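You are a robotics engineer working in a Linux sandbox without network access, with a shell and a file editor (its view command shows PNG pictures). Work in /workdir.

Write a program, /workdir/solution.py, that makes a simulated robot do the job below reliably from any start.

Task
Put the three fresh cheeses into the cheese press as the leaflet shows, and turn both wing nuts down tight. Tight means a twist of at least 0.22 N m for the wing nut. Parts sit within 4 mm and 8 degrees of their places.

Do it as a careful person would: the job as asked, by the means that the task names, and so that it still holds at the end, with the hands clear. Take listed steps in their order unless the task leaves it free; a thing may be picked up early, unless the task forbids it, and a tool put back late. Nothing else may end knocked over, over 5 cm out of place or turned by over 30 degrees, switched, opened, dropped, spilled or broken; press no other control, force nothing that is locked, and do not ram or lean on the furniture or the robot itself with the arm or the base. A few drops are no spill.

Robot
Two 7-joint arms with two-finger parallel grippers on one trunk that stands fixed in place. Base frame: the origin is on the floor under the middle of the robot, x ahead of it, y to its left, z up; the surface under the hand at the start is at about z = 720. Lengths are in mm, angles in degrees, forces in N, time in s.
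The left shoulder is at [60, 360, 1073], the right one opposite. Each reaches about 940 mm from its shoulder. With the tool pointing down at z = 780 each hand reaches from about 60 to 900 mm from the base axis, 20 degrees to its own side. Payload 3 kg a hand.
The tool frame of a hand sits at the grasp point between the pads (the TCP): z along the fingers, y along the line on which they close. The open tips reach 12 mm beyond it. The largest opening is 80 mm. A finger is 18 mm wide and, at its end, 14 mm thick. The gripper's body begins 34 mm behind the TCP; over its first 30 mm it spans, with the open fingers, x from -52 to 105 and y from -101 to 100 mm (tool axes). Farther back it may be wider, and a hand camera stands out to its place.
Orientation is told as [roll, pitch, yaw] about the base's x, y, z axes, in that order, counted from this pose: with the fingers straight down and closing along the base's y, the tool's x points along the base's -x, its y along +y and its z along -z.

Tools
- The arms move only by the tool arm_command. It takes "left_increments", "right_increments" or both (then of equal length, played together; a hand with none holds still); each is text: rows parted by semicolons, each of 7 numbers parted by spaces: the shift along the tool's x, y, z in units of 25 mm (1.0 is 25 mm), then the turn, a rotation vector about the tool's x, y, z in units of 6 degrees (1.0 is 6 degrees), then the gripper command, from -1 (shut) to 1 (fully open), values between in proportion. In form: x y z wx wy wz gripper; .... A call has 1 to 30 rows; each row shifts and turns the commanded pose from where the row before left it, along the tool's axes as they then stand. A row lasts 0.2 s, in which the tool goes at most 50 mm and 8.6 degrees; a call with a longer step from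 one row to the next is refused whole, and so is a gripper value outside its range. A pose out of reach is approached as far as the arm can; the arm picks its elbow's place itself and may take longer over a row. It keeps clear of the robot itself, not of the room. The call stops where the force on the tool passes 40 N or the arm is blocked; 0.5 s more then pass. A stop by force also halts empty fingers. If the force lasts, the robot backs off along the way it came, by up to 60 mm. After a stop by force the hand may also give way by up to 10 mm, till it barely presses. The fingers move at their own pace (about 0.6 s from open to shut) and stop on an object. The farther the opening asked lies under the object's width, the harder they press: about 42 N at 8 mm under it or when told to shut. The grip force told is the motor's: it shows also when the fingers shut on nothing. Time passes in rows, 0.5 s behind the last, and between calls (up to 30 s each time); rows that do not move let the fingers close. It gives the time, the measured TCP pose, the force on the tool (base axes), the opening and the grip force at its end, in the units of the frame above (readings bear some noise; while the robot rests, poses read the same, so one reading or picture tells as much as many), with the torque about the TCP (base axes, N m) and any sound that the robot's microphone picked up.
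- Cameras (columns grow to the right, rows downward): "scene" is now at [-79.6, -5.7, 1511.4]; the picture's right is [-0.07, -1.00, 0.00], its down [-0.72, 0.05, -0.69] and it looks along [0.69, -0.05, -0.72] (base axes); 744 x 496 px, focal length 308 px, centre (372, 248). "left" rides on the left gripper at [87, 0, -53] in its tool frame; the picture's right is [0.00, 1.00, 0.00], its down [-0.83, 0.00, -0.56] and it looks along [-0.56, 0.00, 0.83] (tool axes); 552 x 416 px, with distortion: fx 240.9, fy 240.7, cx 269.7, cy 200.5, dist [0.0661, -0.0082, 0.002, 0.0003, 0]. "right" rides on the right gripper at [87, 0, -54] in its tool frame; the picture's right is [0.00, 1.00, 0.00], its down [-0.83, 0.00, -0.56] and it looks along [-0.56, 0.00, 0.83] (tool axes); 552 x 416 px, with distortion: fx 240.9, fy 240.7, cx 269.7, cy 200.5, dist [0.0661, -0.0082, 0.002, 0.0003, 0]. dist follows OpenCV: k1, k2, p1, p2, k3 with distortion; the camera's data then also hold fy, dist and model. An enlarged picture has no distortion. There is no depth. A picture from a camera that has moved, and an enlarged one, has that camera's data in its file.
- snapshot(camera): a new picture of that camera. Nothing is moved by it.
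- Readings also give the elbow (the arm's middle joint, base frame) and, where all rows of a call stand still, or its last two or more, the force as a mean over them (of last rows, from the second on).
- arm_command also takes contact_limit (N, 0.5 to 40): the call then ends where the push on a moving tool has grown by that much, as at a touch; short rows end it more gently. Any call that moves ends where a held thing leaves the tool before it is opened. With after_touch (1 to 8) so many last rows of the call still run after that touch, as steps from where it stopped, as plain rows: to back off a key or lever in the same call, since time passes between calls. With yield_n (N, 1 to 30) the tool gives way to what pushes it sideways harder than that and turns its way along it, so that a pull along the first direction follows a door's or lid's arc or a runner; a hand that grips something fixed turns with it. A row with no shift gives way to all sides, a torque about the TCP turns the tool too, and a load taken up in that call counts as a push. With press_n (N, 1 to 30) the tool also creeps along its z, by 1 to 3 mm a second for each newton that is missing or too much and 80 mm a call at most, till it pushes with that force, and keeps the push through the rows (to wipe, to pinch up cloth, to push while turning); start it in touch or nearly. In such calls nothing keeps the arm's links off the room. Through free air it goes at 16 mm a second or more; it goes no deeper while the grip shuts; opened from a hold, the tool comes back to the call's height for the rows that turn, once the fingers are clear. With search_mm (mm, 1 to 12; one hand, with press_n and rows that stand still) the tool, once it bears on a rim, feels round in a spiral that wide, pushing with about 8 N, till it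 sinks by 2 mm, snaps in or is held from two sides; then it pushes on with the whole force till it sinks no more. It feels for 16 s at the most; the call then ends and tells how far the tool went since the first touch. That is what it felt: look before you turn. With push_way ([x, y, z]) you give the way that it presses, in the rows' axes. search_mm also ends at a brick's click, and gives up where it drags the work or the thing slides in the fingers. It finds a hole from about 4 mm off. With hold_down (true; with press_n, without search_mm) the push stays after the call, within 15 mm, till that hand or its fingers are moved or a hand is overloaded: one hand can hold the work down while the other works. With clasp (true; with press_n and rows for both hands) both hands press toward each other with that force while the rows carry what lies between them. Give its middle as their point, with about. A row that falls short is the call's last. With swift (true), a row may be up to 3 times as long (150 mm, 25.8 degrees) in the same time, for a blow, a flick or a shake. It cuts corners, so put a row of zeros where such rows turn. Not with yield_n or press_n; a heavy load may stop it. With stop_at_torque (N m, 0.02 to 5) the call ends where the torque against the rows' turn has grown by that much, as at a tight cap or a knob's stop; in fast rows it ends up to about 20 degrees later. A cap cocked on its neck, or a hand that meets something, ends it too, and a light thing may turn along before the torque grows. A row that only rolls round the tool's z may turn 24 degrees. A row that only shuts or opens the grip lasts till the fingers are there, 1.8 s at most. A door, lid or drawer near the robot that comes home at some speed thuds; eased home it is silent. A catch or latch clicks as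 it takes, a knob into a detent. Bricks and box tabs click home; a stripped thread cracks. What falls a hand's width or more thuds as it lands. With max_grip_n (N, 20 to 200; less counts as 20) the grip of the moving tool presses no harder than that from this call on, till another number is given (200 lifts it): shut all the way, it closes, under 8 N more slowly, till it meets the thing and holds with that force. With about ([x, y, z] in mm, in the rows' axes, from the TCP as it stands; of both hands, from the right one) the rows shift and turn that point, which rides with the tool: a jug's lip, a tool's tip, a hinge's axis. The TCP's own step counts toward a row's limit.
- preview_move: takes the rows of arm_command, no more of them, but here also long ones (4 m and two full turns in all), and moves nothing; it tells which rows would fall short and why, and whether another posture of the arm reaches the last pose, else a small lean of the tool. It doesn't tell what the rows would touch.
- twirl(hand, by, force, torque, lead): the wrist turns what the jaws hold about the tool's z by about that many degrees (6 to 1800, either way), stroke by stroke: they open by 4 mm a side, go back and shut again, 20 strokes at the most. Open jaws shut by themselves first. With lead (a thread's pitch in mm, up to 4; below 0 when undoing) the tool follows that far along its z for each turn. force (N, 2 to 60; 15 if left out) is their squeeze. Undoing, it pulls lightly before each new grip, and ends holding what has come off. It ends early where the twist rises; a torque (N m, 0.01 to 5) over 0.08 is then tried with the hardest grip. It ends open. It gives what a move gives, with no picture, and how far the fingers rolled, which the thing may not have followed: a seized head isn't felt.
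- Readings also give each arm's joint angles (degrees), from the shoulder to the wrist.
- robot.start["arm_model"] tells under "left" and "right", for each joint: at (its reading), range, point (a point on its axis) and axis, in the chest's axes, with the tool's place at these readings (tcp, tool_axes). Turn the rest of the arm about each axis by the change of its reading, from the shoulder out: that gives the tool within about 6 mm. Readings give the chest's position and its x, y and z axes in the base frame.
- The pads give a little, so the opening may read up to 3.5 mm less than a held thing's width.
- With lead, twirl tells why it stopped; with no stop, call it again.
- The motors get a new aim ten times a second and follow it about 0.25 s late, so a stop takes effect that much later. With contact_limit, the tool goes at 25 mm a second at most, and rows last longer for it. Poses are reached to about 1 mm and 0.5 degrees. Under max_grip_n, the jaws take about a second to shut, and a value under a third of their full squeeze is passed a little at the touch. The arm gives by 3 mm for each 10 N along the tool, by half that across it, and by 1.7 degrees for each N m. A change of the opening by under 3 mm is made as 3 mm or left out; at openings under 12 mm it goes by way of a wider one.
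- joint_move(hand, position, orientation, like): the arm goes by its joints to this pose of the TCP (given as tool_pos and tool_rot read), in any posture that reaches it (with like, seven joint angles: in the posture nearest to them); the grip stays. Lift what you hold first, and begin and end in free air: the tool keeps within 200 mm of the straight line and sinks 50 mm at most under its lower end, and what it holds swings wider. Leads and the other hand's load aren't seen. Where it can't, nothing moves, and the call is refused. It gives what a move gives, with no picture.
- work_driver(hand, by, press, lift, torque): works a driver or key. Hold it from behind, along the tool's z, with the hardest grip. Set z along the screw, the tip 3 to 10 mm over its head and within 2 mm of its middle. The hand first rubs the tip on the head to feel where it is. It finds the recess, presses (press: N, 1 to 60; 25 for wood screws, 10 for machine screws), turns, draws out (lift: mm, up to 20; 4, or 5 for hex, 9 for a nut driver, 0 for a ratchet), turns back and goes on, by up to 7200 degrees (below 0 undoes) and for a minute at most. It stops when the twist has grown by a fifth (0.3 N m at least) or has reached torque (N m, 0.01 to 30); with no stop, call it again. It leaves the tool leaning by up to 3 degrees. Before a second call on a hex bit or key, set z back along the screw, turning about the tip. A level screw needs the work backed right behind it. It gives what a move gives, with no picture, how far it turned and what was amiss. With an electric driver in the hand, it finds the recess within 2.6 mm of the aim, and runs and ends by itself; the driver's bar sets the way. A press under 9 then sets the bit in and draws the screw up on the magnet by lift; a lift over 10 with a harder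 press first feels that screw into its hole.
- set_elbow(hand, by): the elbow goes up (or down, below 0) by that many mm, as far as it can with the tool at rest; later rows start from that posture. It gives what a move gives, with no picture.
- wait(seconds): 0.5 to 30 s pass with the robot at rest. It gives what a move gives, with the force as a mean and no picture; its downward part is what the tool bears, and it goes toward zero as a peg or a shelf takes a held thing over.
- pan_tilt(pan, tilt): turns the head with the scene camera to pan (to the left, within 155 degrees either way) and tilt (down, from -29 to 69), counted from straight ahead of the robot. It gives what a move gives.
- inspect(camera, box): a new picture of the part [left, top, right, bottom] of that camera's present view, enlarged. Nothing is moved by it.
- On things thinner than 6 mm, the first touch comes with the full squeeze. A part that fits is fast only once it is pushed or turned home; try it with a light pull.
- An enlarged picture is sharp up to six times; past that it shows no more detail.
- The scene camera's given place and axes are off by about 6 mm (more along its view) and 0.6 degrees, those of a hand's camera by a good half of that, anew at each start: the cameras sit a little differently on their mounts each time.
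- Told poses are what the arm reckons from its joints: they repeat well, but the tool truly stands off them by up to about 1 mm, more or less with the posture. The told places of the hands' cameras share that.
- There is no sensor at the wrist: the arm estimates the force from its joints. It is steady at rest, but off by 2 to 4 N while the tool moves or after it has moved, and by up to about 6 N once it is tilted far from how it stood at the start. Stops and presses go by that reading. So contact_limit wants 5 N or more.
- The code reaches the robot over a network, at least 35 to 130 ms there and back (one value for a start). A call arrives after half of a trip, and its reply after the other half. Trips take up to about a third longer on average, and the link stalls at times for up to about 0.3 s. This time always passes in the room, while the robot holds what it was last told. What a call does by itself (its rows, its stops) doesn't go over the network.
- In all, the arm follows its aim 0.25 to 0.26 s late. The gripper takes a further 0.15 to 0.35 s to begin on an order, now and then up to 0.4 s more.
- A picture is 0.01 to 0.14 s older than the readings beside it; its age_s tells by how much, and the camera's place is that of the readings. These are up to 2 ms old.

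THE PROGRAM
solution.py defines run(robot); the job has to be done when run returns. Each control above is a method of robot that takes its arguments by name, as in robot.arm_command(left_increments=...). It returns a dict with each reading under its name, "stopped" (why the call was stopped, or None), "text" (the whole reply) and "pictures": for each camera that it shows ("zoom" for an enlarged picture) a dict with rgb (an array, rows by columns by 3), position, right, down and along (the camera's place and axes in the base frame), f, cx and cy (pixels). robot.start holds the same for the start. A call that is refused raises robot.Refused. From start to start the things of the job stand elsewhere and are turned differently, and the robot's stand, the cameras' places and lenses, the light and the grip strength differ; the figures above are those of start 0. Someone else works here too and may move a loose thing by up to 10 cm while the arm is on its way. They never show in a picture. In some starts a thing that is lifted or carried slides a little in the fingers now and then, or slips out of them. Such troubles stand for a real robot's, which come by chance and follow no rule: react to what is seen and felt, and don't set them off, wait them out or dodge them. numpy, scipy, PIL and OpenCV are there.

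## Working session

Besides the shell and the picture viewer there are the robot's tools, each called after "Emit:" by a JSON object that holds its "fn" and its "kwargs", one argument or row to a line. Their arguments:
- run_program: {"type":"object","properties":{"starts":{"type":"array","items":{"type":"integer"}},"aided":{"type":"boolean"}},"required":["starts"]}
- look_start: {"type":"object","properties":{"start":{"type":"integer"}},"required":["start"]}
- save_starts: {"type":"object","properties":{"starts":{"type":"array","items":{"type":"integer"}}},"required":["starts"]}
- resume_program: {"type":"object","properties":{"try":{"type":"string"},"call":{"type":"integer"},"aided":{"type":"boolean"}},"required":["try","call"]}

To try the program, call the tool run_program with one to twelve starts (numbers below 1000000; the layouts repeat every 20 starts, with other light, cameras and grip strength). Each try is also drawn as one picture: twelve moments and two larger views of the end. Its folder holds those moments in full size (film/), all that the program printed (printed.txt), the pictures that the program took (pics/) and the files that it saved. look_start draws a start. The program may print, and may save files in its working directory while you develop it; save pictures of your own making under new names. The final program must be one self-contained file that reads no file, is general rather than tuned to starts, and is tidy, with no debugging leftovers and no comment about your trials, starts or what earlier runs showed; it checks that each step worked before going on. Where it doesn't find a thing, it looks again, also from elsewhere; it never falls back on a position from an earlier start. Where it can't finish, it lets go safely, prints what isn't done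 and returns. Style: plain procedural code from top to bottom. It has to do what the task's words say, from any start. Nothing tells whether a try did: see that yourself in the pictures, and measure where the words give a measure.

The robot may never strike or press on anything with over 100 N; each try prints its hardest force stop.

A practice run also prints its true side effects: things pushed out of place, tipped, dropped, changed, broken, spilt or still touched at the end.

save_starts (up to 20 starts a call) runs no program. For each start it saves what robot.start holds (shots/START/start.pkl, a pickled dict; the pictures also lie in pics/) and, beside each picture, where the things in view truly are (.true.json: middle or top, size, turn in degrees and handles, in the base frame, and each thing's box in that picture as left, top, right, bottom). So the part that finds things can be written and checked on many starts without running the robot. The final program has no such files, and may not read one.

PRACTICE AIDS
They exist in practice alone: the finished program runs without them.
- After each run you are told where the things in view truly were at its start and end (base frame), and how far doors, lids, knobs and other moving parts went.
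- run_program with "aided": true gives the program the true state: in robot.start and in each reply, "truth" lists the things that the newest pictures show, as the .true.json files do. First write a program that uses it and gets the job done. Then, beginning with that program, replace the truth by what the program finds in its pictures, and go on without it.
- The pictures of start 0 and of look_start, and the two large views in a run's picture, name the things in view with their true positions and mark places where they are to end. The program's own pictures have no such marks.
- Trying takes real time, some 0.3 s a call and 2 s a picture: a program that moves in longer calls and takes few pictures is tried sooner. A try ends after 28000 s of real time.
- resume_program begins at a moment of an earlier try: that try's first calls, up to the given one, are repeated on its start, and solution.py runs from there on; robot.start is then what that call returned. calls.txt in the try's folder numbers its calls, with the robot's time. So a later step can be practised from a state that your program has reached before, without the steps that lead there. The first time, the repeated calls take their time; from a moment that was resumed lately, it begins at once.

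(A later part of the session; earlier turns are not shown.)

View /workdir/a.png

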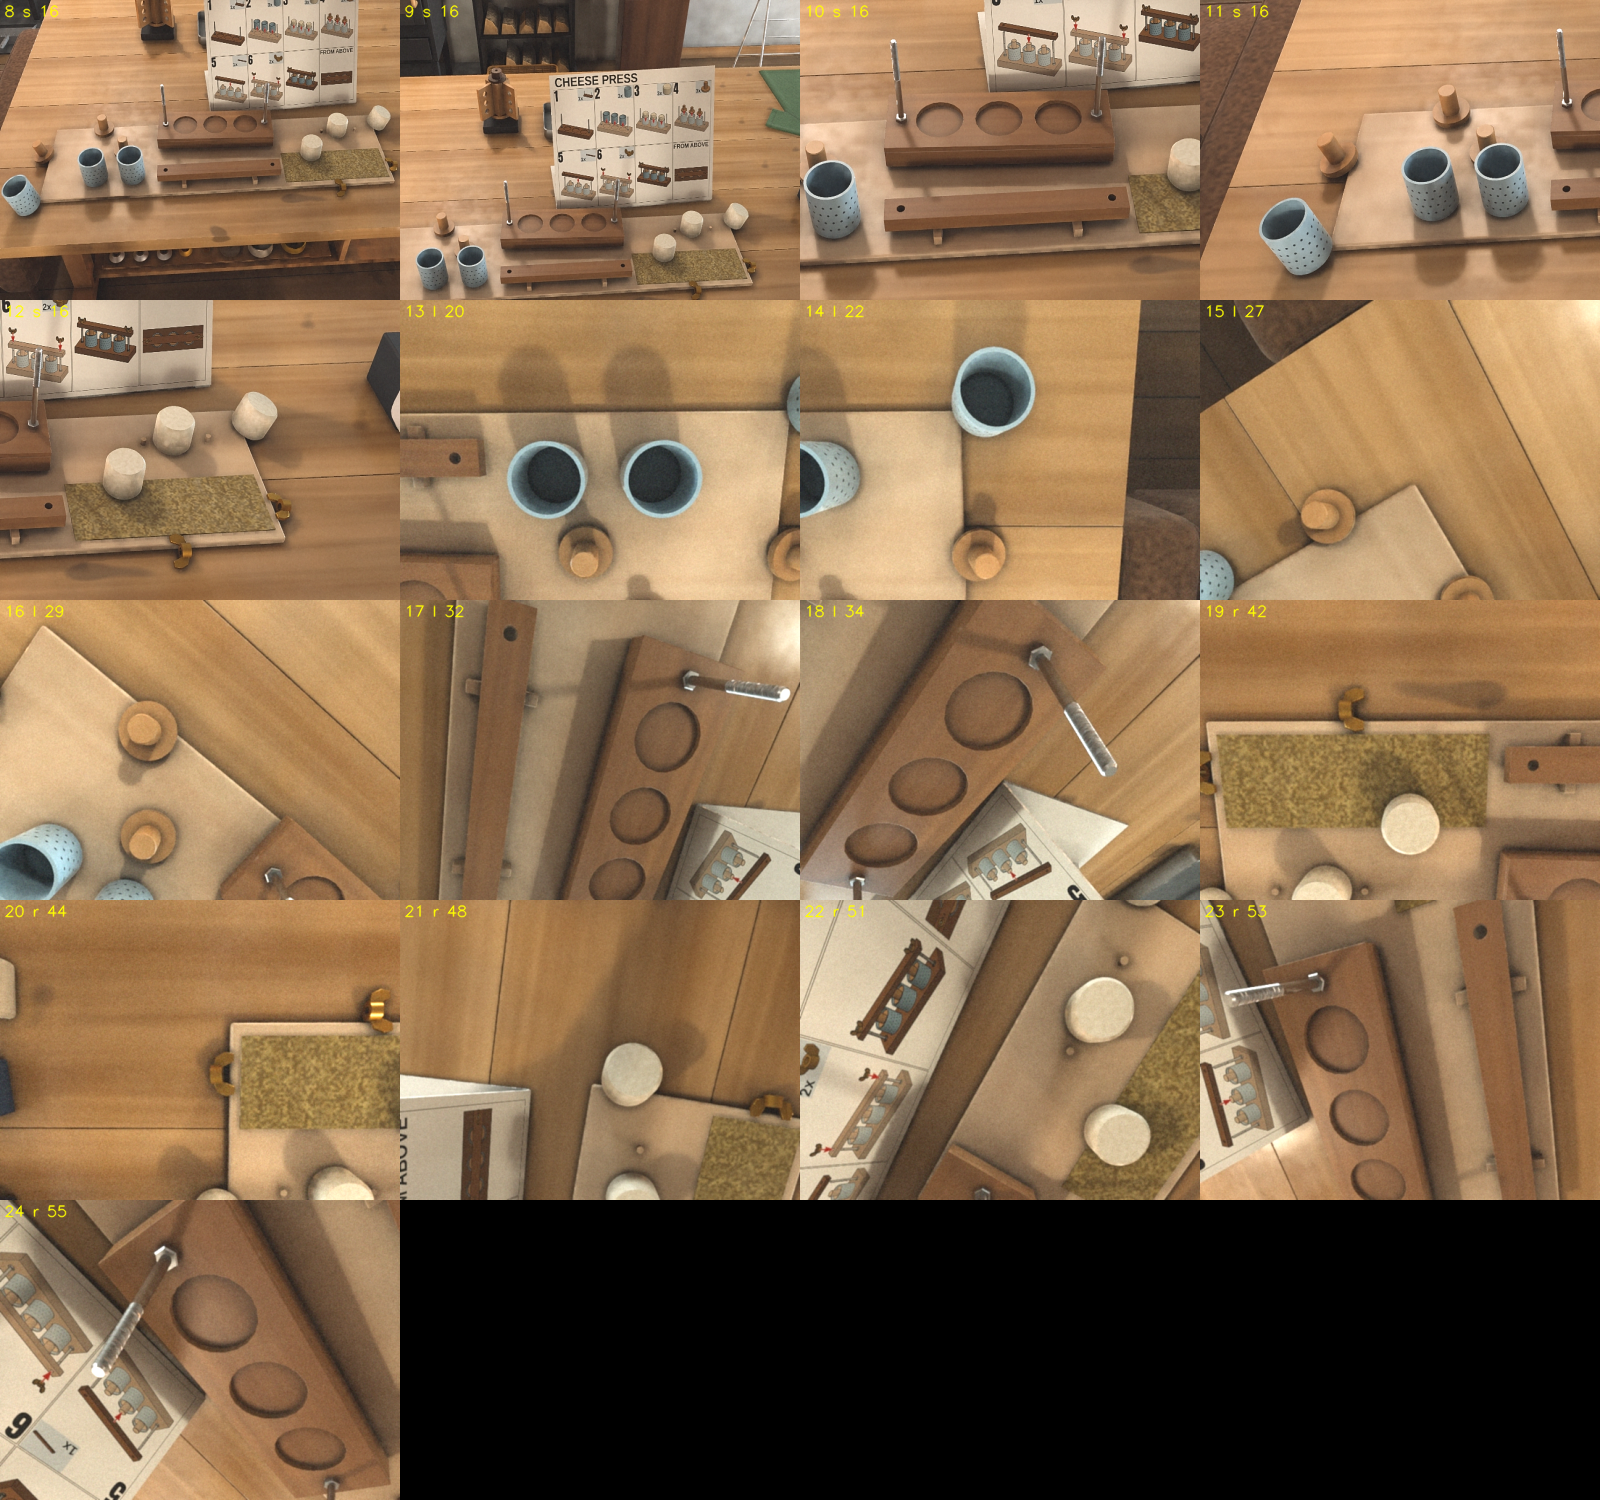

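Emit:
{"fn": "run_program", "kwargs": {
  "starts": [101,102,103,104,105,106,107,108,109,110],
  "aided": true
}}

```text
start 101: the program ran to its end; ended at 60 s after 62 calls; force stops 0; side effects: none; picture: runs/008_start101/film.png
truly, at the start (base frame, mm): press bed middle [779.0, 90.0, 802.0], turned -92.0 degrees; cheese mould middle [649.0, 306.0, 761.0], turned -76.0 degrees; fresh cheese middle [631.0, -122.0, 752.0], turned 80.0 degrees; wooden follower middle [743.0, 356.0, 751.0], turned -35.0 degrees; cheese mould middle [605.0, 475.0, 756.0], turned 87.0 degrees; fresh cheese middle [663.0, -193.0, 752.0], turned -92.0 degrees; wooden follower middle [838.0, 380.0, 751.0], turned 0.0 degrees; cheese mould middle [750.0, 481.0, 761.0], turned -75.0 degrees; fresh cheese middle [583.0, -246.0, 745.0], turned 116.0 degrees; wooden follower middle [657.0, 388.0, 751.0], turned 79.0 degrees; press beam middle [657.0, 95.0, 751.0], turned -92.0 degrees; wing nut middle [843.0, -176.0, 729.0], turned 83.0 degrees; wing nut middle [796.0, -307.0, 739.0], turned 77.0 degrees; draining board middle [729.0, 92.0, 731.0], turned -92.0 degrees
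truly, at the end (base frame, mm): press bed middle [779.0, 90.0, 802.0], turned -92.0 degrees; cheese mould middle [649.0, 306.0, 761.0], turned -76.0 degrees; fresh cheese middle [631.0, -122.0, 752.0], turned 80.0 degrees; wooden follower middle [743.0, 356.0, 751.0], turned -35.0 degrees; cheese mould middle [605.0, 475.0, 756.0], turned 87.0 degrees; fresh cheese middle [663.0, -193.0, 752.0], turned -92.0 degrees; wooden follower middle [838.0, 380.0, 751.0], turned 0.0 degrees; cheese mould middle [750.0, 481.0, 761.0], turned -75.0 degrees; fresh cheese middle [583.0, -246.0, 745.0], turned 116.0 degrees; wooden follower middle [657.0, 388.0, 751.0], turned 79.0 degrees; press beam middle [657.0, 95.0, 751.0], turned -92.0 degrees; wing nut middle [843.0, -176.0, 729.0], turned 83.0 degrees; wing nut middle [796.0, -307.0, 739.0], turned 77.0 degrees; wrapped cheese middle [595.0, -620.0, 740.0], turned -94.0 degrees; pasta box middle [690.0, -640.0, 750.0], turned -87.0 degrees

start 102: the program ran to its end; ended at 57 s after 62 calls; force stops 0; side effects: none; picture: runs/008_start102/film.png
truly, at the start (base frame, mm): press bed middle [769.0, -72.0, 802.0], turned -88.0 degrees; cheese mould middle [669.0, 162.0, 761.0], turned 19.0 degrees; fresh cheese middle [629.0, -332.0, 752.0], turned -170.0 degrees; wooden follower middle [774.0, 121.0, 751.0], turned -3.0 degrees; cheese mould middle [840.0, 321.0, 757.0], turned 6.0 degrees; fresh cheese middle [722.0, -363.0, 752.0], turned -86.0 degrees; wooden follower middle [645.0, 378.0, 741.0], turned 26.0 degrees; cheese mould middle [671.0, 259.0, 761.0], turned 164.0 degrees; fresh cheese middle [797.0, -290.0, 750.0], turned 97.0 degrees; wooden follower middle [777.0, 242.0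, 751.0], turned -14.0 degrees; press beam middle [647.0, -76.0, 751.0], turned -88.0 degrees; wing nut middle [825.0, -467.0, 739.0], turned -120.0 degrees; draining board middle [719.0, -74.0, 731.0], turned -88.0 degrees
truly, at the end (base frame, mm): press bed middle [769.0, -72.0, 802.0], turned -88.0 degrees; cheese mould middle [669.0, 162.0, 761.0], turned 19.0 degrees; fresh cheese middle [629.0, -332.0, 752.0], turned -170.0 degrees; wooden follower middle [774.0, 121.0, 751.0], turned -3.0 degrees; cheese mould middle [840.0, 321.0, 757.0], turned 6.0 degrees; fresh cheese middle [722.0, -363.0, 752.0], turned -86.0 degrees; wooden follower middle [645.0, 378.0, 741.0], turned 26.0 degrees; cheese mould middle [671.0, 259.0, 761.0], turned 164.0 degrees; fresh cheese middle [797.0, -290.0, 750.0], turned 97.0 degrees; wooden follower middle [777.0, 242.0, 751.0], turned -14.0 degrees; press beam middle [647.0, -76.0, 751.0], turned -88.0 degrees; wing nut middle [822.0, -394.0, 739.0], turned 162.0 degrees; wing nut middle [825.0, -467.0, 739.0], turned -120.0 degrees; wrapped cheese middle [595.0, -720.0, 740.0], turned -94.0 degrees; pasta box middle [690.0, -740.0, 750.0], turned -87.0 degrees

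start 103: the program ran to its end; ended at 59 s after 62 calls; force stops 0; side effects: none; picture: runs/008_start103/film.png
truly, at the start (base frame, mm): press bed middle [754.0, 44.0, 802.0], turned -90.0 degrees; cheese mould middle [680.0, 249.0, 761.0], turned 92.0 degrees; fresh cheese middle [583.0, -173.0, 747.0], turned -98.0 degrees; wooden follower middle [825.0, 262.0, 749.0], turned 115.0 degrees; cheese mould middle [648.0, 343.0, 761.0], turned -90.0 degrees; fresh cheese middle [719.0, -164.0, 750.0], turned -61.0 degrees; wooden follower middle [840.0, 364.0, 746.0], turned 159.0 degrees; cheese mould middle [574.0, 440.0, 757.0], turned 48.0 degrees; fresh cheese middle [654.0, -357.0, 752.0], turned 58.0 degrees; wooden follower middle [582.0, 246.0, 749.0], turned 84.0 degrees; press beam middle [632.0, 43.0, 751.0], turned -90.0 degrees; wing nut middle [802.0, -165.0, 739.0], turned 125.0 degrees; wing nut middle [832.0, -350.0, 729.0], turned -102.0 degrees; draining board middle [704.0, 43.0, 731.0], turned -90.0 degrees
truly, at the end (base frame, mm): press bed middle [754.0, 44.0, 802.0], turned -90.0 degrees; cheese mould middle [680.0, 249.0, 761.0], turned 92.0 degrees; fresh cheese middle [583.0, -173.0, 747.0], turned -98.0 degrees; wooden follower middle [825.0, 262.0, 749.0], turned 115.0 degrees; cheese mould middle [648.0, 343.0, 761.0], turned -90.0 degrees; fresh cheese middle [719.0, -164.0, 750.0], turned -61.0 degrees; wooden follower middle [840.0, 364.0, 746.0], turned 159.0 degrees; cheese mould middle [574.0, 440.0, 757.0], turned 48.0 degrees; fresh cheese middle [654.0, -357.0, 752.0], turned 58.0 degrees; wooden follower middle [582.0, 246.0, 749.0], turned 84.0 degrees; press beam middle [632.0, 43.0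, 751.0], turned -90.0 degrees; wing nut middle [802.0, -165.0, 739.0], turned 125.0 degrees; wing nut middle [832.0, -350.0, 729.0], turned -102.0 degrees; wrapped cheese middle [595.0, -620.0, 740.0], turned -94.0 degrees; pasta box middle [690.0, -640.0, 750.0], turned -87.0 degrees

start 104: the program ran to its end; ended at 57 s after 62 calls; force stops 0; side effects: none; picture: runs/008_start104/film.png
truly, at the start (base frame, mm): press bed middle [820.0, -90.0, 802.0], turned -90.0 degrees; cheese mould middle [699.0, 136.0, 761.0], turned -179.0 degrees; fresh cheese middle [700.0, -286.0, 752.0], turned 36.0 degrees; wooden follower middle [638.0, 38.0, 746.0], turned -2.0 degrees; cheese mould middle [795.0, 159.0, 761.0], turned 125.0 degrees; fresh cheese middle [798.0, -530.0, 746.0], turned -32.0 degrees; wooden follower middle [901.0, 153.0, 747.0], turned -51.0 degrees; cheese mould middle [745.0, 359.0, 756.0], turned 12.0 degrees; fresh cheese middle [712.0, -369.0, 752.0], turned 22.0 degrees; wooden follower middle [832.0, 345.0, 748.0], turned 34.0 degrees; press beam middle [698.0, -90.0, 751.0], turned -90.0 degrees; wing nut middle [636.0, -504.0, 729.0], turned 95.0 degrees; wing nut middle [783.0, -363.0, 739.0], turned 16.0 degrees; draining board middle [770.0, -90.0, 731.0], turned -90.0 degrees
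truly, at the end (base frame, mm): press bed middle [820.0, -90.0, 802.0], turned -90.0 degrees; cheese mould middle [699.0, 136.0, 761.0], turned -179.0 degrees; fresh cheese middle [700.0, -286.0, 752.0], turned 36.0 degrees; wooden follower middle [638.0, 38.0, 746.0], turned -2.0 degrees; cheese mould middle [795.0, 159.0, 761.0], turned 125.0 degrees; fresh cheese middle [798.0, -530.0, 746.0], turned -32.0 degrees; wooden follower middle [901.0, 153.0, 747.0], turned -51.0 degrees; cheese mould middle [745.0, 359.0, 756.0], turned 12.0 degrees; fresh cheese middle [712.0, -369.0, 752.0], turned 22.0 degrees; wooden follower middle [832.0, 345.0, 748.0], turned 34.0 degrees; press beam middle [698.0, -90.0, 751.0], turned -90.0 degrees; wing nut middle [636.0, -504.0, 729.0], turned 95.0 degrees; wing nut middle [783.0, -363.0, 739.0], turned 16.0 degrees; wrapped cheese middle [645.0, -770.0, 740.0], turned -94.0 degrees

start 105: the program ran to its end; ended at 58 s after 62 calls; force stops 0; side effects: none; picture: runs/008_start105/film.png
truly, at the start (base frame, mm): press bed middle [747.0, -42.0, 802.0], turned -93.0 degrees; cheese mould middle [835.0, 272.0, 759.0], turned -139.0 degrees; fresh cheese middle [763.0, -240.0, 750.0], turned -154.0 degrees; wooden follower middle [754.0, 148.0, 751.0], turned 98.0 degrees; cheese mould middle [690.0, 264.0, 761.0], turned -93.0 degrees; fresh cheese middle [727.0, -488.0, 745.0], turned -39.0 degrees; wooden follower middle [834.0, 171.0, 747.0], turned 81.0 degrees; cheese mould middle [578.0, 356.0, 756.0], turned -19.0 degrees; fresh cheese middle [662.0, -328.0, 752.0], turned 179.0 degrees; wooden follower middle [749.0, 396.0, 748.0], turned 26.0 degrees; press beam middle [625.0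, -36.0, 751.0], turned -93.0 degrees; wing nut middle [662.0, -405.0, 741.0], turned 69.0 degrees; wing nut middle [804.0, -356.0, 729.0], turned -171.0 degrees; draining board middle [697.0, -39.0, 731.0], turned -93.0 degrees
truly, at the end (base frame, mm): press bed middle [747.0, -42.0, 802.0], turned -93.0 degrees; cheese mould middle [835.0, 272.0, 759.0], turned -139.0 degrees; fresh cheese middle [763.0, -240.0, 750.0], turned -154.0 degrees; wooden follower middle [754.0, 148.0, 751.0], turned 98.0 degrees; cheese mould middle [690.0, 264.0, 761.0], turned -93.0 degrees; fresh cheese middle [727.0, -488.0, 745.0], turned -39.0 degrees; wooden follower middle [834.0, 171.0, 747.0], turned 81.0 degrees; cheese mould middle [578.0, 356.0, 756.0], turned -19.0 degrees; fresh cheese middle [662.0, -328.0, 752.0], turned 179.0 degrees; wooden follower middle [749.0, 396.0, 748.0], turned 26.0 degrees; press beam middle [625.0, -36.0, 751.0], turned -93.0 degrees; wing nut middle [662.0, -405.0, 741.0], turned 69.0 degrees; wing nut middle [804.0, -356.0, 729.0], turned -171.0 degrees; wrapped cheese middle [595.0, -720.0, 740.0], turned -94.0 degrees; pasta box middle [690.0, -740.0, 750.0], turned -87.0 degrees

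start 106: the program ran to its end; ended at 61 s after 62 calls; force stops 0; side effects: none; picture: runs/008_start106/film.png
truly, at the start (base frame, mm): press bed middle [772.0, 47.0, 802.0], turned -90.0 degrees; cheese mould middle [584.0, 151.0, 756.0], turned -1.0 degrees; fresh cheese middle [791.0, -292.0, 750.0], turned 109.0 degrees; wooden follower middle [756.0, 331.0, 751.0], turned -85.0 degrees; cheese mould middle [668.0, 347.0, 761.0], turned -90.0 degrees; fresh cheese middle [585.0, -195.0, 745.0], turned 141.0 degrees; wooden follower middle [851.0, 357.0, 747.0], turned 130.0 degrees; cheese mould middle [649.0, 468.0, 761.0], turned 114.0 degrees; fresh cheese middle [586.0, -330.0, 745.0], turned -2.0 degrees; wooden follower middle [780.0, 464.0, 751.0], turned 169.0 degrees; press beam middle [650.0, 47.0, 751.0], turned -90.0 degrees; wing nut middle [793.0, -396.0, 729.0], turned -26.0 degrees; wing nut middle [603.0, -267.0, 729.0], turned 125.0 degrees; draining board middle [722.0, 47.0, 731.0], turned -90.0 degrees
truly, at the end (base frame, mm): press bed middle [772.0, 47.0, 802.0], turned -90.0 degrees; cheese mould middle [584.0, 151.0, 756.0], turned -1.0 degrees; fresh cheese middle [791.0, -292.0, 750.0], turned 109.0 degrees; wooden follower middle [756.0, 331.0, 751.0], turned -85.0 degrees; cheese mould middle [668.0, 347.0, 761.0], turned -90.0 degrees; fresh cheese middle [585.0, -195.0, 745.0], turned 141.0 degrees; wooden follower middle [851.0, 357.0, 747.0], turned 130.0 degrees; cheese mould middle [649.0, 468.0, 761.0], turned 114.0 degrees; fresh cheese middle [586.0, -330.0, 745.0], turned -2.0 degrees; wooden follower middle [780.0, 464.0, 751.0], turned 169.0 degrees; press beam middle [650.0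, 47.0, 751.0], turned -90.0 degrees; wing nut middle [793.0, -396.0, 729.0], turned -26.0 degrees; wing nut middle [603.0, -267.0, 729.0], turned 125.0 degrees; wrapped cheese middle [595.0, -620.0, 740.0], turned -94.0 degrees; pasta box middle [690.0, -640.0, 750.0], turned -87.0 degrees

start 107: the program ran to its end; ended at 58 s after 62 calls; force stops 0; side effects: none; picture: runs/008_start107/film.png
truly, at the start (base frame, mm): press bed middle [758.0, -12.0, 802.0], turned -97.0 degrees; cheese mould middle [641.0, 159.0, 761.0], turned -176.0 degrees; fresh cheese middle [587.0, -248.0, 746.0], turned 179.0 degrees; wooden follower middle [848.0, 266.0, 747.0], turned -82.0 degrees; cheese mould middle [592.0, 256.0, 758.0], turned -177.0 degrees; fresh cheese middle [811.0, -410.0, 750.0], turned 138.0 degrees; wooden follower middle [854.0, 383.0, 741.0], turned -86.0 degrees; cheese mould middle [681.0, 394.0, 756.0], turned -138.0 degrees; fresh cheese middle [709.0, -338.0, 752.0], turned -88.0 degrees; wooden follower middle [757.0, 193.0, 751.0], turned -133.0 degrees; press beam middle [643.0, -55.0, 751.0], turned -91.0 degrees; wing nut middle [712.0, -485.0, 731.0], turned 157.0 degrees; wing nut middle [718.0, -274.0, 738.0], turned 86.0 degrees; draining board middle [715.0, -56.0, 731.0], turned -91.0 degrees; cheese press leaflet middle [975.0, -119.0, 853.0], turned -96.0 degrees
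truly, at the end (base frame, mm): press bed middle [758.0, -12.0, 802.0], turned -97.0 degrees; cheese mould middle [641.0, 159.0, 761.0], turned -176.0 degrees; fresh cheese middle [587.0, -248.0, 746.0], turned 179.0 degrees; wooden follower middle [848.0, 266.0, 747.0], turned -82.0 degrees; cheese mould middle [592.0, 256.0, 758.0], turned -177.0 degrees; fresh cheese middle [811.0, -410.0, 750.0], turned 138.0 degrees; wooden follower middle [854.0, 383.0, 741.0], turned -86.0 degrees; cheese mould middle [681.0, 394.0, 756.0], turned -138.0 degrees; fresh cheese middle [709.0, -338.0, 752.0], turned -88.0 degrees; wooden follower middle [757.0, 193.0, 751.0], turned -133.0 degrees; press beam middle [643.0, -55.0, 751.0], turned -91.0 degrees; wing nut middle [712.0, -485.0, 731.0], turned 157.0 degrees; wing nut middle [718.0, -274.0, 738.0], turned 86.0 degrees; wrapped cheese middle [595.0, -720.0, 740.0], turned -94.0 degrees; pasta box middle [690.0, -740.0, 750.0], turned -87.0 degrees

start 108: the program ran to its end; ended at 56 s after 62 calls; force stops 0; side effects: none; picture: runs/008_start108/film.png
truly, at the start (base frame, mm): press bed middle [782.0, -21.0, 802.0], turned -89.0 degrees; cheese mould middle [858.0, 398.0, 756.0], turned -2.0 degrees; fresh cheese middle [635.0, -350.0, 752.0], turned -55.0 degrees; wooden follower middle [646.0, 185.0, 751.0], turned 118.0 degrees; cheese mould middle [863.0, 180.0, 756.0], turned 71.0 degrees; fresh cheese middle [800.0, -272.0, 750.0], turned 12.0 degrees; wooden follower middle [775.0, 279.0, 751.0], turned -89.0 degrees; cheese mould middle [683.0, 385.0, 761.0], turned -126.0 degrees; fresh cheese middle [816.0, -467.0, 745.0], turned 16.0 degrees; wooden follower middle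 [641.0, 268.0, 751.0], turned -59.0 degrees; press beam middle [660.0, -23.0, 751.0], turned -89.0 degrees; wing nut middle [705.0, -378.0, 741.0], turned 115.0 degrees; wing nut middle [711.0, -306.0, 741.0], turned -52.0 degrees; draining board middle [732.0, -22.0, 731.0], turned -89.0 degrees
truly, at the end (base frame, mm): press bed middle [782.0, -21.0, 802.0], turned -89.0 degrees; cheese mould middle [858.0, 398.0, 756.0], turned -2.0 degrees; fresh cheese middle [635.0, -350.0, 752.0], turned -55.0 degrees; wooden follower middle [646.0, 185.0, 751.0], turned 118.0 degrees; cheese mould middle [863.0, 180.0, 756.0], turned 71.0 degrees; fresh cheese middle [800.0, -272.0, 750.0], turned 12.0 degrees; wooden follower middle [775.0, 279.0, 751.0], turned -89.0 degrees; cheese mould middle [683.0, 385.0, 761.0], turned -126.0 degrees; fresh cheese middle [816.0, -467.0, 745.0], turned 16.0 degrees; wooden follower middle [641.0, 268.0, 751.0], turned -59.0 degrees; press beam middle [660.0, -23.0, 751.0], turned -89.0 degrees; wing nut middle [705.0, -378.0, 741.0], turned 115.0 degrees; wing nut middle [711.0, -306.0, 741.0], turned -52.0 degrees; wrapped cheese middle [595.0, -720.0, 740.0], turned -94.0 degrees; pasta box middle [690.0, -740.0, 750.0], turned -87.0 degrees

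start 109: the program ran to its end; ended at 59 s after 62 calls; force stops 0; side effects: none; picture: runs/008_start109/film.png
truly, at the start (base frame, mm): press bed middle [749.0, -53.0, 802.0], turned 86.0 degrees; cheese mould middle [709.0, 364.0, 761.0], turned -85.0 degrees; fresh cheese middle [674.0, -487.0, 745.0], turned -160.0 degrees; wooden follower middle [751.0, 258.0, 751.0], turned -18.0 degrees; cheese mould middle [581.0, 387.0, 756.0], turned -75.0 degrees; fresh cheese middle [589.0, -318.0, 745.0], turned -75.0 degrees; wooden follower middle [854.0, 177.0, 746.0], turned -87.0 degrees; cheese mould middle [622.0, 258.0, 761.0], turned -60.0 degrees; fresh cheese middle [729.0, -335.0, 751.0], turned -161.0 degrees; wooden follower middle [856.0, 348.0, 746.0], turned -162.0 degrees; press beam middle [648.0, -40.0, 751.0], turned -90.0 degrees; wing nut middle [773.0, -453.0, 739.0], turned 175.0 degrees; wing nut middle [826.0, -399.0, 739.0], turned -129.0 degrees; draining board middle [720.0, -40.0, 731.0], turned -90.0 degrees
truly, at the end (base frame, mm): press bed middle [749.0, -53.0, 802.0], turned 86.0 degrees; cheese mould middle [709.0, 364.0, 761.0], turned -85.0 degrees; fresh cheese middle [674.0, -487.0, 745.0], turned -160.0 degrees; wooden follower middle [751.0, 258.0, 751.0], turned -18.0 degrees; cheese mould middle [581.0, 387.0, 756.0], turned -75.0 degrees; fresh cheese middle [589.0, -318.0, 745.0], turned -75.0 degrees; wooden follower middle [854.0, 177.0, 746.0], turned -87.0 degrees; cheese mould middle [622.0, 258.0, 761.0], turned -60.0 degrees; fresh cheese middle [729.0, -335.0, 751.0], turned -161.0 degrees; wooden follower middle [856.0, 348.0, 746.0], turned -162.0 degrees; press beam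 middle [648.0, -40.0, 751.0], turned -90.0 degrees; wing nut middle [773.0, -453.0, 739.0], turned 175.0 degrees; wing nut middle [826.0, -399.0, 739.0], turned -129.0 degrees; wrapped cheese middle [595.0, -720.0, 740.0], turned -94.0 degrees; pasta box middle [690.0, -740.0, 750.0], turned -87.0 degrees

start 110: the program ran to its end; ended at 56 s after 62 calls; force stops 0; side effects: none; picture: runs/008_start110/film.png
truly, at the start (base frame, mm): press bed middle [816.0, -109.0, 802.0], turned -92.0 degrees; cheese mould middle [779.0, 199.0, 761.0], turned 3.0 degrees; fresh cheese middle [754.0, -328.0, 752.0], turned -89.0 degrees; wooden follower middle [693.0, 200.0, 751.0], turned -7.0 degrees; cheese mould middle [910.0, 147.0, 756.0], turned 178.0 degrees; fresh cheese middle [745.0, -417.0, 752.0], turned -172.0 degrees; wooden follower middle [908.0, 293.0, 747.0], turned 21.0 degrees; cheese mould middle [721.0, 316.0, 761.0], turned 26.0 degrees; fresh cheese middle [665.0, -461.0, 752.0], turned 169.0 degrees; wooden follower middle [639.0, 122.0, 746.0], turned -4.0 degrees; press beam middle [694.0, -105.0, 751.0], turned -92.0 degrees; wing nut middle [674.0, -549.0, 729.0], turned -46.0 degrees; wing nut middle [849.0, -306.0, 739.0], turned -40.0 degrees; draining board middle [766.0, -107.0, 731.0], turned -92.0 degrees
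truly, at the end (base frame, mm): press bed middle [816.0, -109.0, 802.0], turned -92.0 degrees; cheese mould middle [779.0, 199.0, 761.0], turned 3.0 degrees; fresh cheese middle [754.0, -328.0, 752.0], turned -89.0 degrees; wooden follower middle [693.0, 200.0, 751.0], turned -7.0 degrees; cheese mould middle [910.0, 147.0, 756.0], turned 178.0 degrees; fresh cheese middle [745.0, -417.0, 752.0], turned -172.0 degrees; wooden follower middle [908.0, 293.0, 747.0], turned 21.0 degrees; cheese mould middle [721.0, 316.0, 761.0], turned 26.0 degrees; fresh cheese middle [665.0, -461.0, 752.0], turned 169.0 degrees; wooden follower middle [639.0, 122.0, 746.0], turned -4.0 degrees; press beam middle [694.0, -105.0, 751.0], turned -92.0 degrees; wing nut middle [674.0, -549.0, 729.0], turned -46.0 degrees; wing nut middle [849.0, -306.0, 739.0], turned -40.0 degrees; wrapped cheese middle [645.0, -770.0, 740.0], turned -94.0 degrees
```

Emit:
{"fn": "run_program", "kwargs": {
  "starts": [111,112,113,114,115,116,117,118,119],
  "aided": true
}}

```text
start 111: the program ran to its end; ended at 57 s after 62 calls; force stops 0; side effects: none; picture: runs/009_start111/film.png
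truly, at the start (base frame, mm): press bed middle [760.0, -58.0, 802.0], turned -89.0 degrees; cheese mould middle [652.0, 150.0, 761.0], turned -89.0 degrees; fresh cheese middle [775.0, -367.0, 750.0], turned 157.0 degrees; wooden follower middle [731.0, 168.0, 751.0], turned 94.0 degrees; cheese mould middle [582.0, 243.0, 758.0], turned -42.0 degrees; fresh cheese middle [713.0, -287.0, 751.0], turned 10.0 degrees; wooden follower middle [843.0, 240.0, 746.0], turned -17.0 degrees; cheese mould middle [635.0, 378.0, 758.0], turned 99.0 degrees; fresh cheese middle [642.0, -461.0, 752.0], turned 101.0 degrees; wooden follower middle [836.0, 327.0, 747.0], turned -90.0 degrees; press beam middle [638.0, -60.0, 751.0], turned -89.0 degrees; wing nut middle [835.0, -285.0, 729.0], turned -154.0 degrees; wing nut middle [716.0, -478.0, 738.0], turned -39.0 degrees; draining board middle [710.0, -59.0, 731.0], turned -89.0 degrees
truly, at the end (base frame, mm): press bed middle [760.0, -58.0, 802.0], turned -89.0 degrees; cheese mould middle [652.0, 150.0, 761.0], turned -89.0 degrees; fresh cheese middle [775.0, -367.0, 750.0], turned 157.0 degrees; wooden follower middle [731.0, 168.0, 751.0], turned 94.0 degrees; cheese mould middle [582.0, 243.0, 758.0], turned -42.0 degrees; fresh cheese middle [713.0, -287.0, 751.0], turned 10.0 degrees; wooden follower middle [843.0, 240.0, 746.0], turned -17.0 degrees; cheese mould middle [635.0, 378.0, 758.0], turned 99.0 degrees; fresh cheese middle [642.0, -461.0, 752.0], turned 101.0 degrees; wooden follower middle [836.0, 327.0, 747.0], turned -90.0 degrees; press beam middle [638.0, -60.0, 751.0], turned -89.0 degrees; wing nut middle [835.0, -285.0, 729.0], turned -154.0 degrees; wing nut middle [716.0, -478.0, 738.0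], turned -39.0 degrees; wrapped cheese middle [595.0, -720.0, 740.0], turned -94.0 degrees; pasta box middle [690.0, -740.0, 750.0], turned -87.0 degrees

start 112: the program ran to its end; ended at 60 s after 62 calls; force stops 0; side effects: none; picture: runs/009_start112/film.png
truly, at the start (base frame, mm): press bed middle [771.0, -71.0, 802.0], turned 92.0 degrees; cheese mould middle [686.0, 261.0, 761.0], turned 134.0 degrees; fresh cheese middle [633.0, -256.0, 752.0], turned -171.0 degrees; wooden follower middle [648.0, 149.0, 751.0], turned 90.0 degrees; cheese mould middle [856.0, 249.0, 756.0], turned 3.0 degrees; fresh cheese middle [625.0, -330.0, 752.0], turned 79.0 degrees; wooden follower middle [585.0, 354.0, 746.0], turned 119.0 degrees; cheese mould middle [695.0, 361.0, 761.0], turned -145.0 degrees; fresh cheese middle [782.0, -476.0, 747.0], turned 152.0 degrees; wooden follower middle [825.0, 351.0, 751.0], turned 94.0 degrees; press beam middle [648.0, -40.0, 751.0], turned -90.0 degrees; wing nut middle [611.0, -483.0, 729.0], turned -159.0 degrees; wing nut middle [714.0, -344.0, 739.0], turned -144.0 degrees; draining board middle [720.0, -40.0, 731.0], turned -90.0 degrees; cheese press leaflet middle [1018.0, -187.0, 853.0], turned -88.0 degrees
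truly, at the end (base frame, mm): press bed middle [771.0, -71.0, 802.0], turned 92.0 degrees; cheese mould middle [686.0, 261.0, 761.0], turned 134.0 degrees; fresh cheese middle [633.0, -256.0, 752.0], turned -171.0 degrees; wooden follower middle [648.0, 149.0, 751.0], turned 90.0 degrees; cheese mould middle [856.0, 249.0, 756.0], turned 3.0 degrees; fresh cheese middle [625.0, -330.0, 752.0], turned 79.0 degrees; wooden follower middle [585.0, 354.0, 746.0], turned 119.0 degrees; cheese mould middle [695.0, 361.0, 761.0], turned -145.0 degrees; fresh cheese middle [782.0, -476.0, 747.0], turned 152.0 degrees; wooden follower middle [825.0, 351.0, 751.0], turned 94.0 degrees; press beam middle [648.0, -40.0, 751.0], turned -90.0 degrees; wing nut middle [611.0, -483.0, 729.0], turned -159.0 degrees; wing nut middle [714.0, -344.0, 739.0], turned -144.0 degrees; wrapped cheese middle [595.0, -720.0, 740.0], turned -94.0 degrees; pasta box middle [690.0, -740.0, 750.0], turned -87.0 degrees

start 113: the program ran to its end; ended at 59 s after 62 calls; force stops 0; side effects: none; picture: runs/009_start113/film.png
truly, at the start (base frame, mm): press bed middle [775.0, 56.0, 802.0], turned -90.0 degrees; cheese mould middle [672.0, 266.0, 761.0], turned -90.0 degrees; fresh cheese middle [674.0, -161.0, 752.0], turned 175.0 degrees; wooden follower middle [593.0, 474.0, 746.0], turned -63.0 degrees; cheese mould middle [672.0, 356.0, 761.0], turned -90.0 degrees; fresh cheese middle [696.0, -314.0, 752.0], turned -8.0 degrees; wooden follower middle [857.0, 493.0, 746.0], turned -28.0 degrees; cheese mould middle [726.0, 454.0, 761.0], turned 71.0 degrees; fresh cheese middle [815.0, -236.0, 750.0], turned 173.0 degrees; wooden follower middle [837.0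, 411.0, 751.0], turned 87.0 degrees; press beam middle [653.0, 56.0, 751.0], turned -90.0 degrees; wing nut middle [812.0, -354.0, 739.0], turned 161.0 degrees; wing nut middle [589.0, -243.0, 729.0], turned -171.0 degrees; draining board middle [725.0, 56.0, 731.0], turned -90.0 degrees
truly, at the end (base frame, mm): press bed middle [775.0, 56.0, 802.0], turned -90.0 degrees; cheese mould middle [672.0, 266.0, 761.0], turned -90.0 degrees; fresh cheese middle [674.0, -161.0, 752.0], turned 175.0 degrees; wooden follower middle [593.0, 474.0, 746.0], turned -63.0 degrees; cheese mould middle [672.0, 356.0, 761.0], turned -90.0 degrees; fresh cheese middle [696.0, -314.0, 752.0], turned -8.0 degrees; wooden follower middle [857.0, 493.0, 746.0], turned -28.0 degrees; cheese mould middle [726.0, 454.0, 761.0], turned 71.0 degrees; fresh cheese middle [815.0, -236.0, 750.0], turned 173.0 degrees; wooden follower middle [837.0, 411.0, 751.0], turned 87.0 degrees; press beam middle [653.0, 56.0, 751.0], turned -90.0 degrees; wing nut middle [812.0, -354.0, 739.0], turned 161.0 degrees; wing nut middle [589.0, -243.0, 729.0], turned -171.0 degrees; wrapped cheese middle [595.0, -620.0, 740.0], turned -94.0 degrees; pasta box middle [690.0, -640.0, 750.0], turned -87.0 degrees

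start 114: the program ran to its end; ended at 62 s after 62 calls; force stops 0; side effects: none; picture: runs/009_start114/film.png
truly, at the start (base frame, mm): press bed middle [775.0, -70.0, 802.0], turned -88.0 degrees; cheese mould middle [760.0, 149.0, 761.0], turned -32.0 degrees; fresh cheese middle [739.0, -280.0, 751.0], turned 176.0 degrees; wooden follower middle [580.0, 129.0, 746.0], turned 3.0 degrees; cheese mould middle [638.0, 224.0, 761.0], turned -122.0 degrees; fresh cheese middle [612.0, -360.0, 747.0], turned 13.0 degrees; wooden follower middle [851.0, 264.0, 746.0], turned 71.0 degrees; cheese mould middle [622.0, 328.0, 761.0], turned -94.0 degrees; fresh cheese middle [777.0, -515.0, 745.0], turned -70.0 degrees; wooden follower middle [760.0, 339.0, 751.0], turned -177.0 degrees; press beam middle [653.0, -75.0, 751.0], turned -88.0 degrees; wing nut middle [813.0, -383.0, 739.0], turned 39.0 degrees; wing nut middle [628.0, -414.0, 736.0], turned -158.0 degrees; draining board middle [725.0, -72.0, 731.0], turned -88.0 degrees; cheese press leaflet middle [1023.0, -184.0, 853.0], turned -75.0 degrees
truly, at the end (base frame, mm): press bed middle [775.0, -70.0, 802.0], turned -88.0 degrees; cheese mould middle [760.0, 149.0, 761.0], turned -32.0 degrees; fresh cheese middle [739.0, -280.0, 751.0], turned 176.0 degrees; wooden follower middle [580.0, 129.0, 746.0], turned 3.0 degrees; cheese mould middle [638.0, 224.0, 761.0], turned -122.0 degrees; fresh cheese middle [612.0, -360.0, 747.0], turned 13.0 degrees; wooden follower middle [851.0, 264.0, 746.0], turned 71.0 degrees; cheese mould middle [622.0, 328.0, 761.0], turned -94.0 degrees; fresh cheese middle [777.0, -515.0, 745.0], turned -70.0 degrees; wooden follower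 middle [760.0, 339.0, 751.0], turned -177.0 degrees; press beam middle [653.0, -75.0, 751.0], turned -88.0 degrees; wing nut middle [813.0, -383.0, 739.0], turned 39.0 degrees; wing nut middle [628.0, -414.0, 736.0], turned -158.0 degrees; wrapped cheese middle [595.0, -770.0, 740.0], turned -94.0 degrees

start 115: the program ran to its end; ended at 59 s after 62 calls; force stops 0; side effects: none; picture: runs/009_start115/film.png
truly, at the start (base frame, mm): press bed middle [778.0, 7.0, 802.0], turned -90.0 degrees; cheese mould middle [637.0, 213.0, 761.0], turned -66.0 degrees; fresh cheese middle [581.0, -208.0, 746.0], turned -84.0 degrees; wooden follower middle [778.0, 222.0, 751.0], turned -90.0 degrees; cheese mould middle [671.0, 330.0, 761.0], turned -145.0 degrees; fresh cheese middle [644.0, -289.0, 752.0], turned -156.0 degrees; wooden follower middle [818.0, 302.0, 751.0], turned -108.0 degrees; cheese mould middle [644.0, 457.0, 756.0], turned -116.0 degrees; fresh cheese middle [624.0, -406.0, 752.0], turned -50.0 degrees; wooden follower middle [779.0, 418.0, 751.0], turned -157.0 degrees; press beam middle [656.0, 7.0, 751.0], turned -90.0 degrees; wing nut middle [731.0, -372.0, 739.0], turned -126.0 degrees; wing nut middle [832.0, -202.0, 739.0], turned -53.0 degrees; draining board middle [728.0, 7.0, 731.0], turned -90.0 degrees
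truly, at the end (base frame, mm): press bed middle [778.0, 7.0, 802.0], turned -90.0 degrees; cheese mould middle [637.0, 213.0, 761.0], turned -66.0 degrees; fresh cheese middle [581.0, -208.0, 746.0], turned -84.0 degrees; wooden follower middle [778.0, 222.0, 751.0], turned -90.0 degrees; cheese mould middle [671.0, 330.0, 761.0], turned -145.0 degrees; fresh cheese middle [644.0, -289.0, 752.0], turned -156.0 degrees; wooden follower middle [818.0, 302.0, 751.0], turned -108.0 degrees; cheese mould middle [644.0, 457.0, 756.0], turned -116.0 degrees; fresh cheese middle [624.0, -406.0, 752.0], turned -50.0 degrees; wooden follower middle [779.0, 418.0, 751.0], turned -157.0 degrees; press beam middle [656.0, 7.0, 751.0], turned -90.0 degrees; wing nut middle [731.0, -372.0, 739.0], turned -126.0 degrees; wing nut middle [832.0, -202.0, 739.0], turned -53.0 degrees; wrapped cheese middle [595.0, -670.0, 740.0], turned -94.0 degrees; pasta box middle [690.0, -690.0, 750.0], turned -87.0 degrees

start 116: the program ran to its end; ended at 62 s after 62 calls; force stops 0; side effects: none; picture: runs/009_start116/film.png
truly, at the start (base frame, mm): press bed middle [741.0, 10.0, 802.0], turned -88.0 degrees; cheese mould middle [596.0, 211.0, 761.0], turned 100.0 degrees; fresh cheese middle [752.0, -230.0, 750.0], turned -54.0 degrees; wooden follower middle [810.0, 427.0, 746.0], turned 39.0 degrees; cheese mould middle [821.0, 216.0, 756.0], turned 82.0 degrees; fresh cheese middle [770.0, -438.0, 745.0], turned -141.0 degrees; wooden follower middle [706.0, 377.0, 751.0], turned -158.0 degrees; cheese mould middle [595.0, 371.0, 761.0], turned 151.0 degrees; fresh cheese middle [657.0, -307.0, 752.0], turned -133.0 degrees; wooden follower middle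 [692.0, 223.0, 751.0], turned -72.0 degrees; press beam middle [619.0, 6.0, 751.0], turned -88.0 degrees; wing nut middle [665.0, -445.0, 729.0], turned -10.0 degrees; wing nut middle [821.0, -297.0, 729.0], turned -104.0 degrees; draining board middle [691.0, 8.0, 731.0], turned -88.0 degrees
truly, at the end (base frame, mm): press bed middle [741.0, 10.0, 802.0], turned -88.0 degrees; cheese mould middle [596.0, 211.0, 761.0], turned 100.0 degrees; fresh cheese middle [752.0, -230.0, 750.0], turned -54.0 degrees; wooden follower middle [810.0, 427.0, 746.0], turned 39.0 degrees; cheese mould middle [821.0, 216.0, 756.0], turned 82.0 degrees; fresh cheese middle [770.0, -438.0, 745.0], turned -141.0 degrees; wooden follower middle [706.0, 377.0, 751.0], turned -158.0 degrees; cheese mould middle [595.0, 371.0, 761.0], turned 151.0 degrees; fresh cheese middle [657.0, -307.0, 752.0], turned -133.0 degrees; wooden follower middle [692.0, 223.0, 751.0], turned -72.0 degrees; press beam middle [619.0, 6.0, 751.0], turned -88.0 degrees; wing nut middle [665.0, -445.0, 729.0], turned -10.0 degrees; wing nut middle [821.0, -297.0, 729.0], turned -104.0 degrees; wrapped cheese middle [595.0, -670.0, 740.0], turned -94.0 degrees; pasta box middle [690.0, -690.0, 750.0], turned -87.0 degrees

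start 117: the program ran to its end; ended at 58 s after 62 calls; force stops 0; side effects: none; picture: runs/009_start117/film.png
truly, at the start (base frame, mm): press bed middle [774.0, -7.0, 802.0], turned -87.0 degrees; cheese mould middle [639.0, 390.0, 761.0], turned 117.0 degrees; fresh cheese middle [769.0, -242.0, 750.0], turned -78.0 degrees; wooden follower middle [677.0, 276.0, 751.0], turned -74.0 degrees; cheese mould middle [582.0, 293.0, 758.0], turned -90.0 degrees; fresh cheese middle [797.0, -446.0, 746.0], turned -140.0 degrees; wooden follower middle [750.0, 200.0, 751.0], turned -60.0 degrees; cheese mould middle [845.0, 261.0, 756.0], turned 18.0 degrees; fresh cheese middle [679.0, -462.0, 745.0], turned 92.0 degrees; wooden follower middle [834.0, 350.0, 747.0], turned -132.0 degrees; press beam middle [652.0, -13.0, 751.0], turned -87.0 degrees; wing nut middle [614.0, -308.0, 729.0], turned -161.0 degrees; wing nut middle [701.0, -358.0, 741.0], turned -74.0 degrees; draining board middle [724.0, -10.0, 731.0], turned -87.0 degrees
truly, at the end (base frame, mm): press bed middle [774.0, -7.0, 802.0], turned -87.0 degrees; cheese mould middle [639.0, 390.0, 761.0], turned 117.0 degrees; fresh cheese middle [769.0, -242.0, 750.0], turned -78.0 degrees; wooden follower middle [677.0, 276.0, 751.0], turned -74.0 degrees; cheese mould middle [582.0, 293.0, 758.0], turned -90.0 degrees; fresh cheese middle [797.0, -446.0, 746.0], turned -140.0 degrees; wooden follower middle [750.0, 200.0, 751.0], turned -60.0 degrees; cheese mould middle [845.0, 261.0, 756.0], turned 18.0 degrees; fresh cheese middle [679.0, -462.0, 745.0], turned 92.0 degrees; wooden follower middle [834.0, 350.0, 747.0], turned -132.0 degrees; press beam middle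 [652.0, -13.0, 751.0], turned -87.0 degrees; wing nut middle [614.0, -308.0, 729.0], turned -161.0 degrees; wing nut middle [701.0, -358.0, 741.0], turned -74.0 degrees; wrapped cheese middle [595.0, -720.0, 740.0], turned -94.0 degrees; pasta box middle [690.0, -740.0, 750.0], turned -87.0 degrees

start 118: the program ran to its end; ended at 57 s after 62 calls; force stops 0; side effects: none; picture: runs/009_start118/film.png
truly, at the start (base frame, mm): press bed middle [758.0, -147.0, 802.0], turned -90.0 degrees; cheese mould middle [844.0, 123.0, 756.0], turned 6.0 degrees; fresh cheese middle [701.0, -349.0, 752.0], turned 139.0 degrees; wooden follower middle [738.0, 47.0, 751.0], turned -113.0 degrees; cheese mould middle [655.0, 153.0, 761.0], turned -90.0 degrees; fresh cheese middle [568.0, -486.0, 743.0], turned -140.0 degrees; wooden follower middle [634.0, 58.0, 751.0], turned 119.0 degrees; cheese mould middle [575.0, 273.0, 756.0], turned -135.0 degrees; fresh cheese middle [734.0, -440.0, 750.0], turned -49.0 degrees; wooden follower middle [834.0, 303.0, 741.0], turned -179.0 degrees; press beam middle [636.0, -146.0, 751.0], turned -90.0 degrees; wing nut middle [678.0, -597.0, 729.0], turned 14.0 degrees; wing nut middle [828.0, -497.0, 729.0], turned 2.0 degrees; draining board middle [708.0, -147.0, 731.0], turned -90.0 degrees
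truly, at the end (base frame, mm): press bed middle [758.0, -147.0, 802.0], turned -90.0 degrees; cheese mould middle [844.0, 123.0, 756.0], turned 6.0 degrees; fresh cheese middle [701.0, -349.0, 752.0], turned 139.0 degrees; wooden follower middle [738.0, 47.0, 751.0], turned -113.0 degrees; cheese mould middle [655.0, 153.0, 761.0], turned -90.0 degrees; fresh cheese middle [568.0, -486.0, 743.0], turned -140.0 degrees; wooden follower middle [634.0, 58.0, 751.0], turned 119.0 degrees; cheese mould middle [575.0, 273.0, 756.0], turned -135.0 degrees; fresh cheese middle [734.0, -440.0, 750.0], turned -49.0 degrees; wooden follower middle [834.0, 303.0, 741.0], turned -179.0 degrees; press beam middle [636.0, -146.0, 751.0], turned -90.0 degrees; wing nut middle [678.0, -597.0, 729.0], turned 14.0 degrees; wing nut middle [828.0, -497.0, 729.0], turned 2.0 degrees

start 119: the program ran to its end; ended at 57 s after 62 calls; force stops 0; side effects: none; picture: runs/009_start119/film.png
truly, at the start (base frame, mm): press bed middle [770.0, 10.0, 802.0], turned -90.0 degrees; cheese mould middle [684.0, 296.0, 761.0], turned 108.0 degrees; fresh cheese middle [588.0, -264.0, 745.0], turned 15.0 degrees; wooden follower middle [771.0, 310.0, 751.0], turned -121.0 degrees; cheese mould middle [858.0, 221.0, 756.0], turned 8.0 degrees; fresh cheese middle [808.0, -225.0, 750.0], turned 25.0 degrees; wooden follower middle [585.0, 231.0, 746.0], turned -8.0 degrees; cheese mould middle [695.0, 458.0, 756.0], turned -169.0 degrees; fresh cheese middle [706.0, -344.0, 752.0], turned -6.0 degrees; wooden follower middle [822.0, 444.0, 749.0], turned -131.0 degrees; press beam middle [648.0, 10.0, 751.0], turned -90.0 degrees; wing nut middle [722.0, -204.0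, 739.0], turned -72.0 degrees; wing nut middle [655.0, -206.0, 741.0], turned -114.0 degrees; draining board middle [720.0, 10.0, 731.0], turned -90.0 degrees
truly, at the end (base frame, mm): press bed middle [770.0, 10.0, 802.0], turned -90.0 degrees; cheese mould middle [684.0, 296.0, 761.0], turned 108.0 degrees; fresh cheese middle [588.0, -264.0, 745.0], turned 15.0 degrees; wooden follower middle [771.0, 310.0, 751.0], turned -121.0 degrees; cheese mould middle [858.0, 221.0, 756.0], turned 8.0 degrees; fresh cheese middle [808.0, -225.0, 750.0], turned 25.0 degrees; wooden follower middle [585.0, 231.0, 746.0], turned -8.0 degrees; cheese mould middle [695.0, 458.0, 756.0], turned -169.0 degrees; fresh cheese middle [706.0, -344.0, 752.0], turned -6.0 degrees; wooden follower middle [822.0, 444.0, 749.0], turned -131.0 degrees; press beam middle [648.0, 10.0, 751.0], turned -90.0 degrees; wing nut middle [722.0, -204.0, 739.0], turned -72.0 degrees; wing nut middle [655.0, -206.0, 741.0], turned -114.0 degrees; wrapped cheese middle [595.0, -670.0, 740.0], turned -94.0 degrees; pasta box middle [690.0, -690.0, 750.0], turned -87.0 degrees
```

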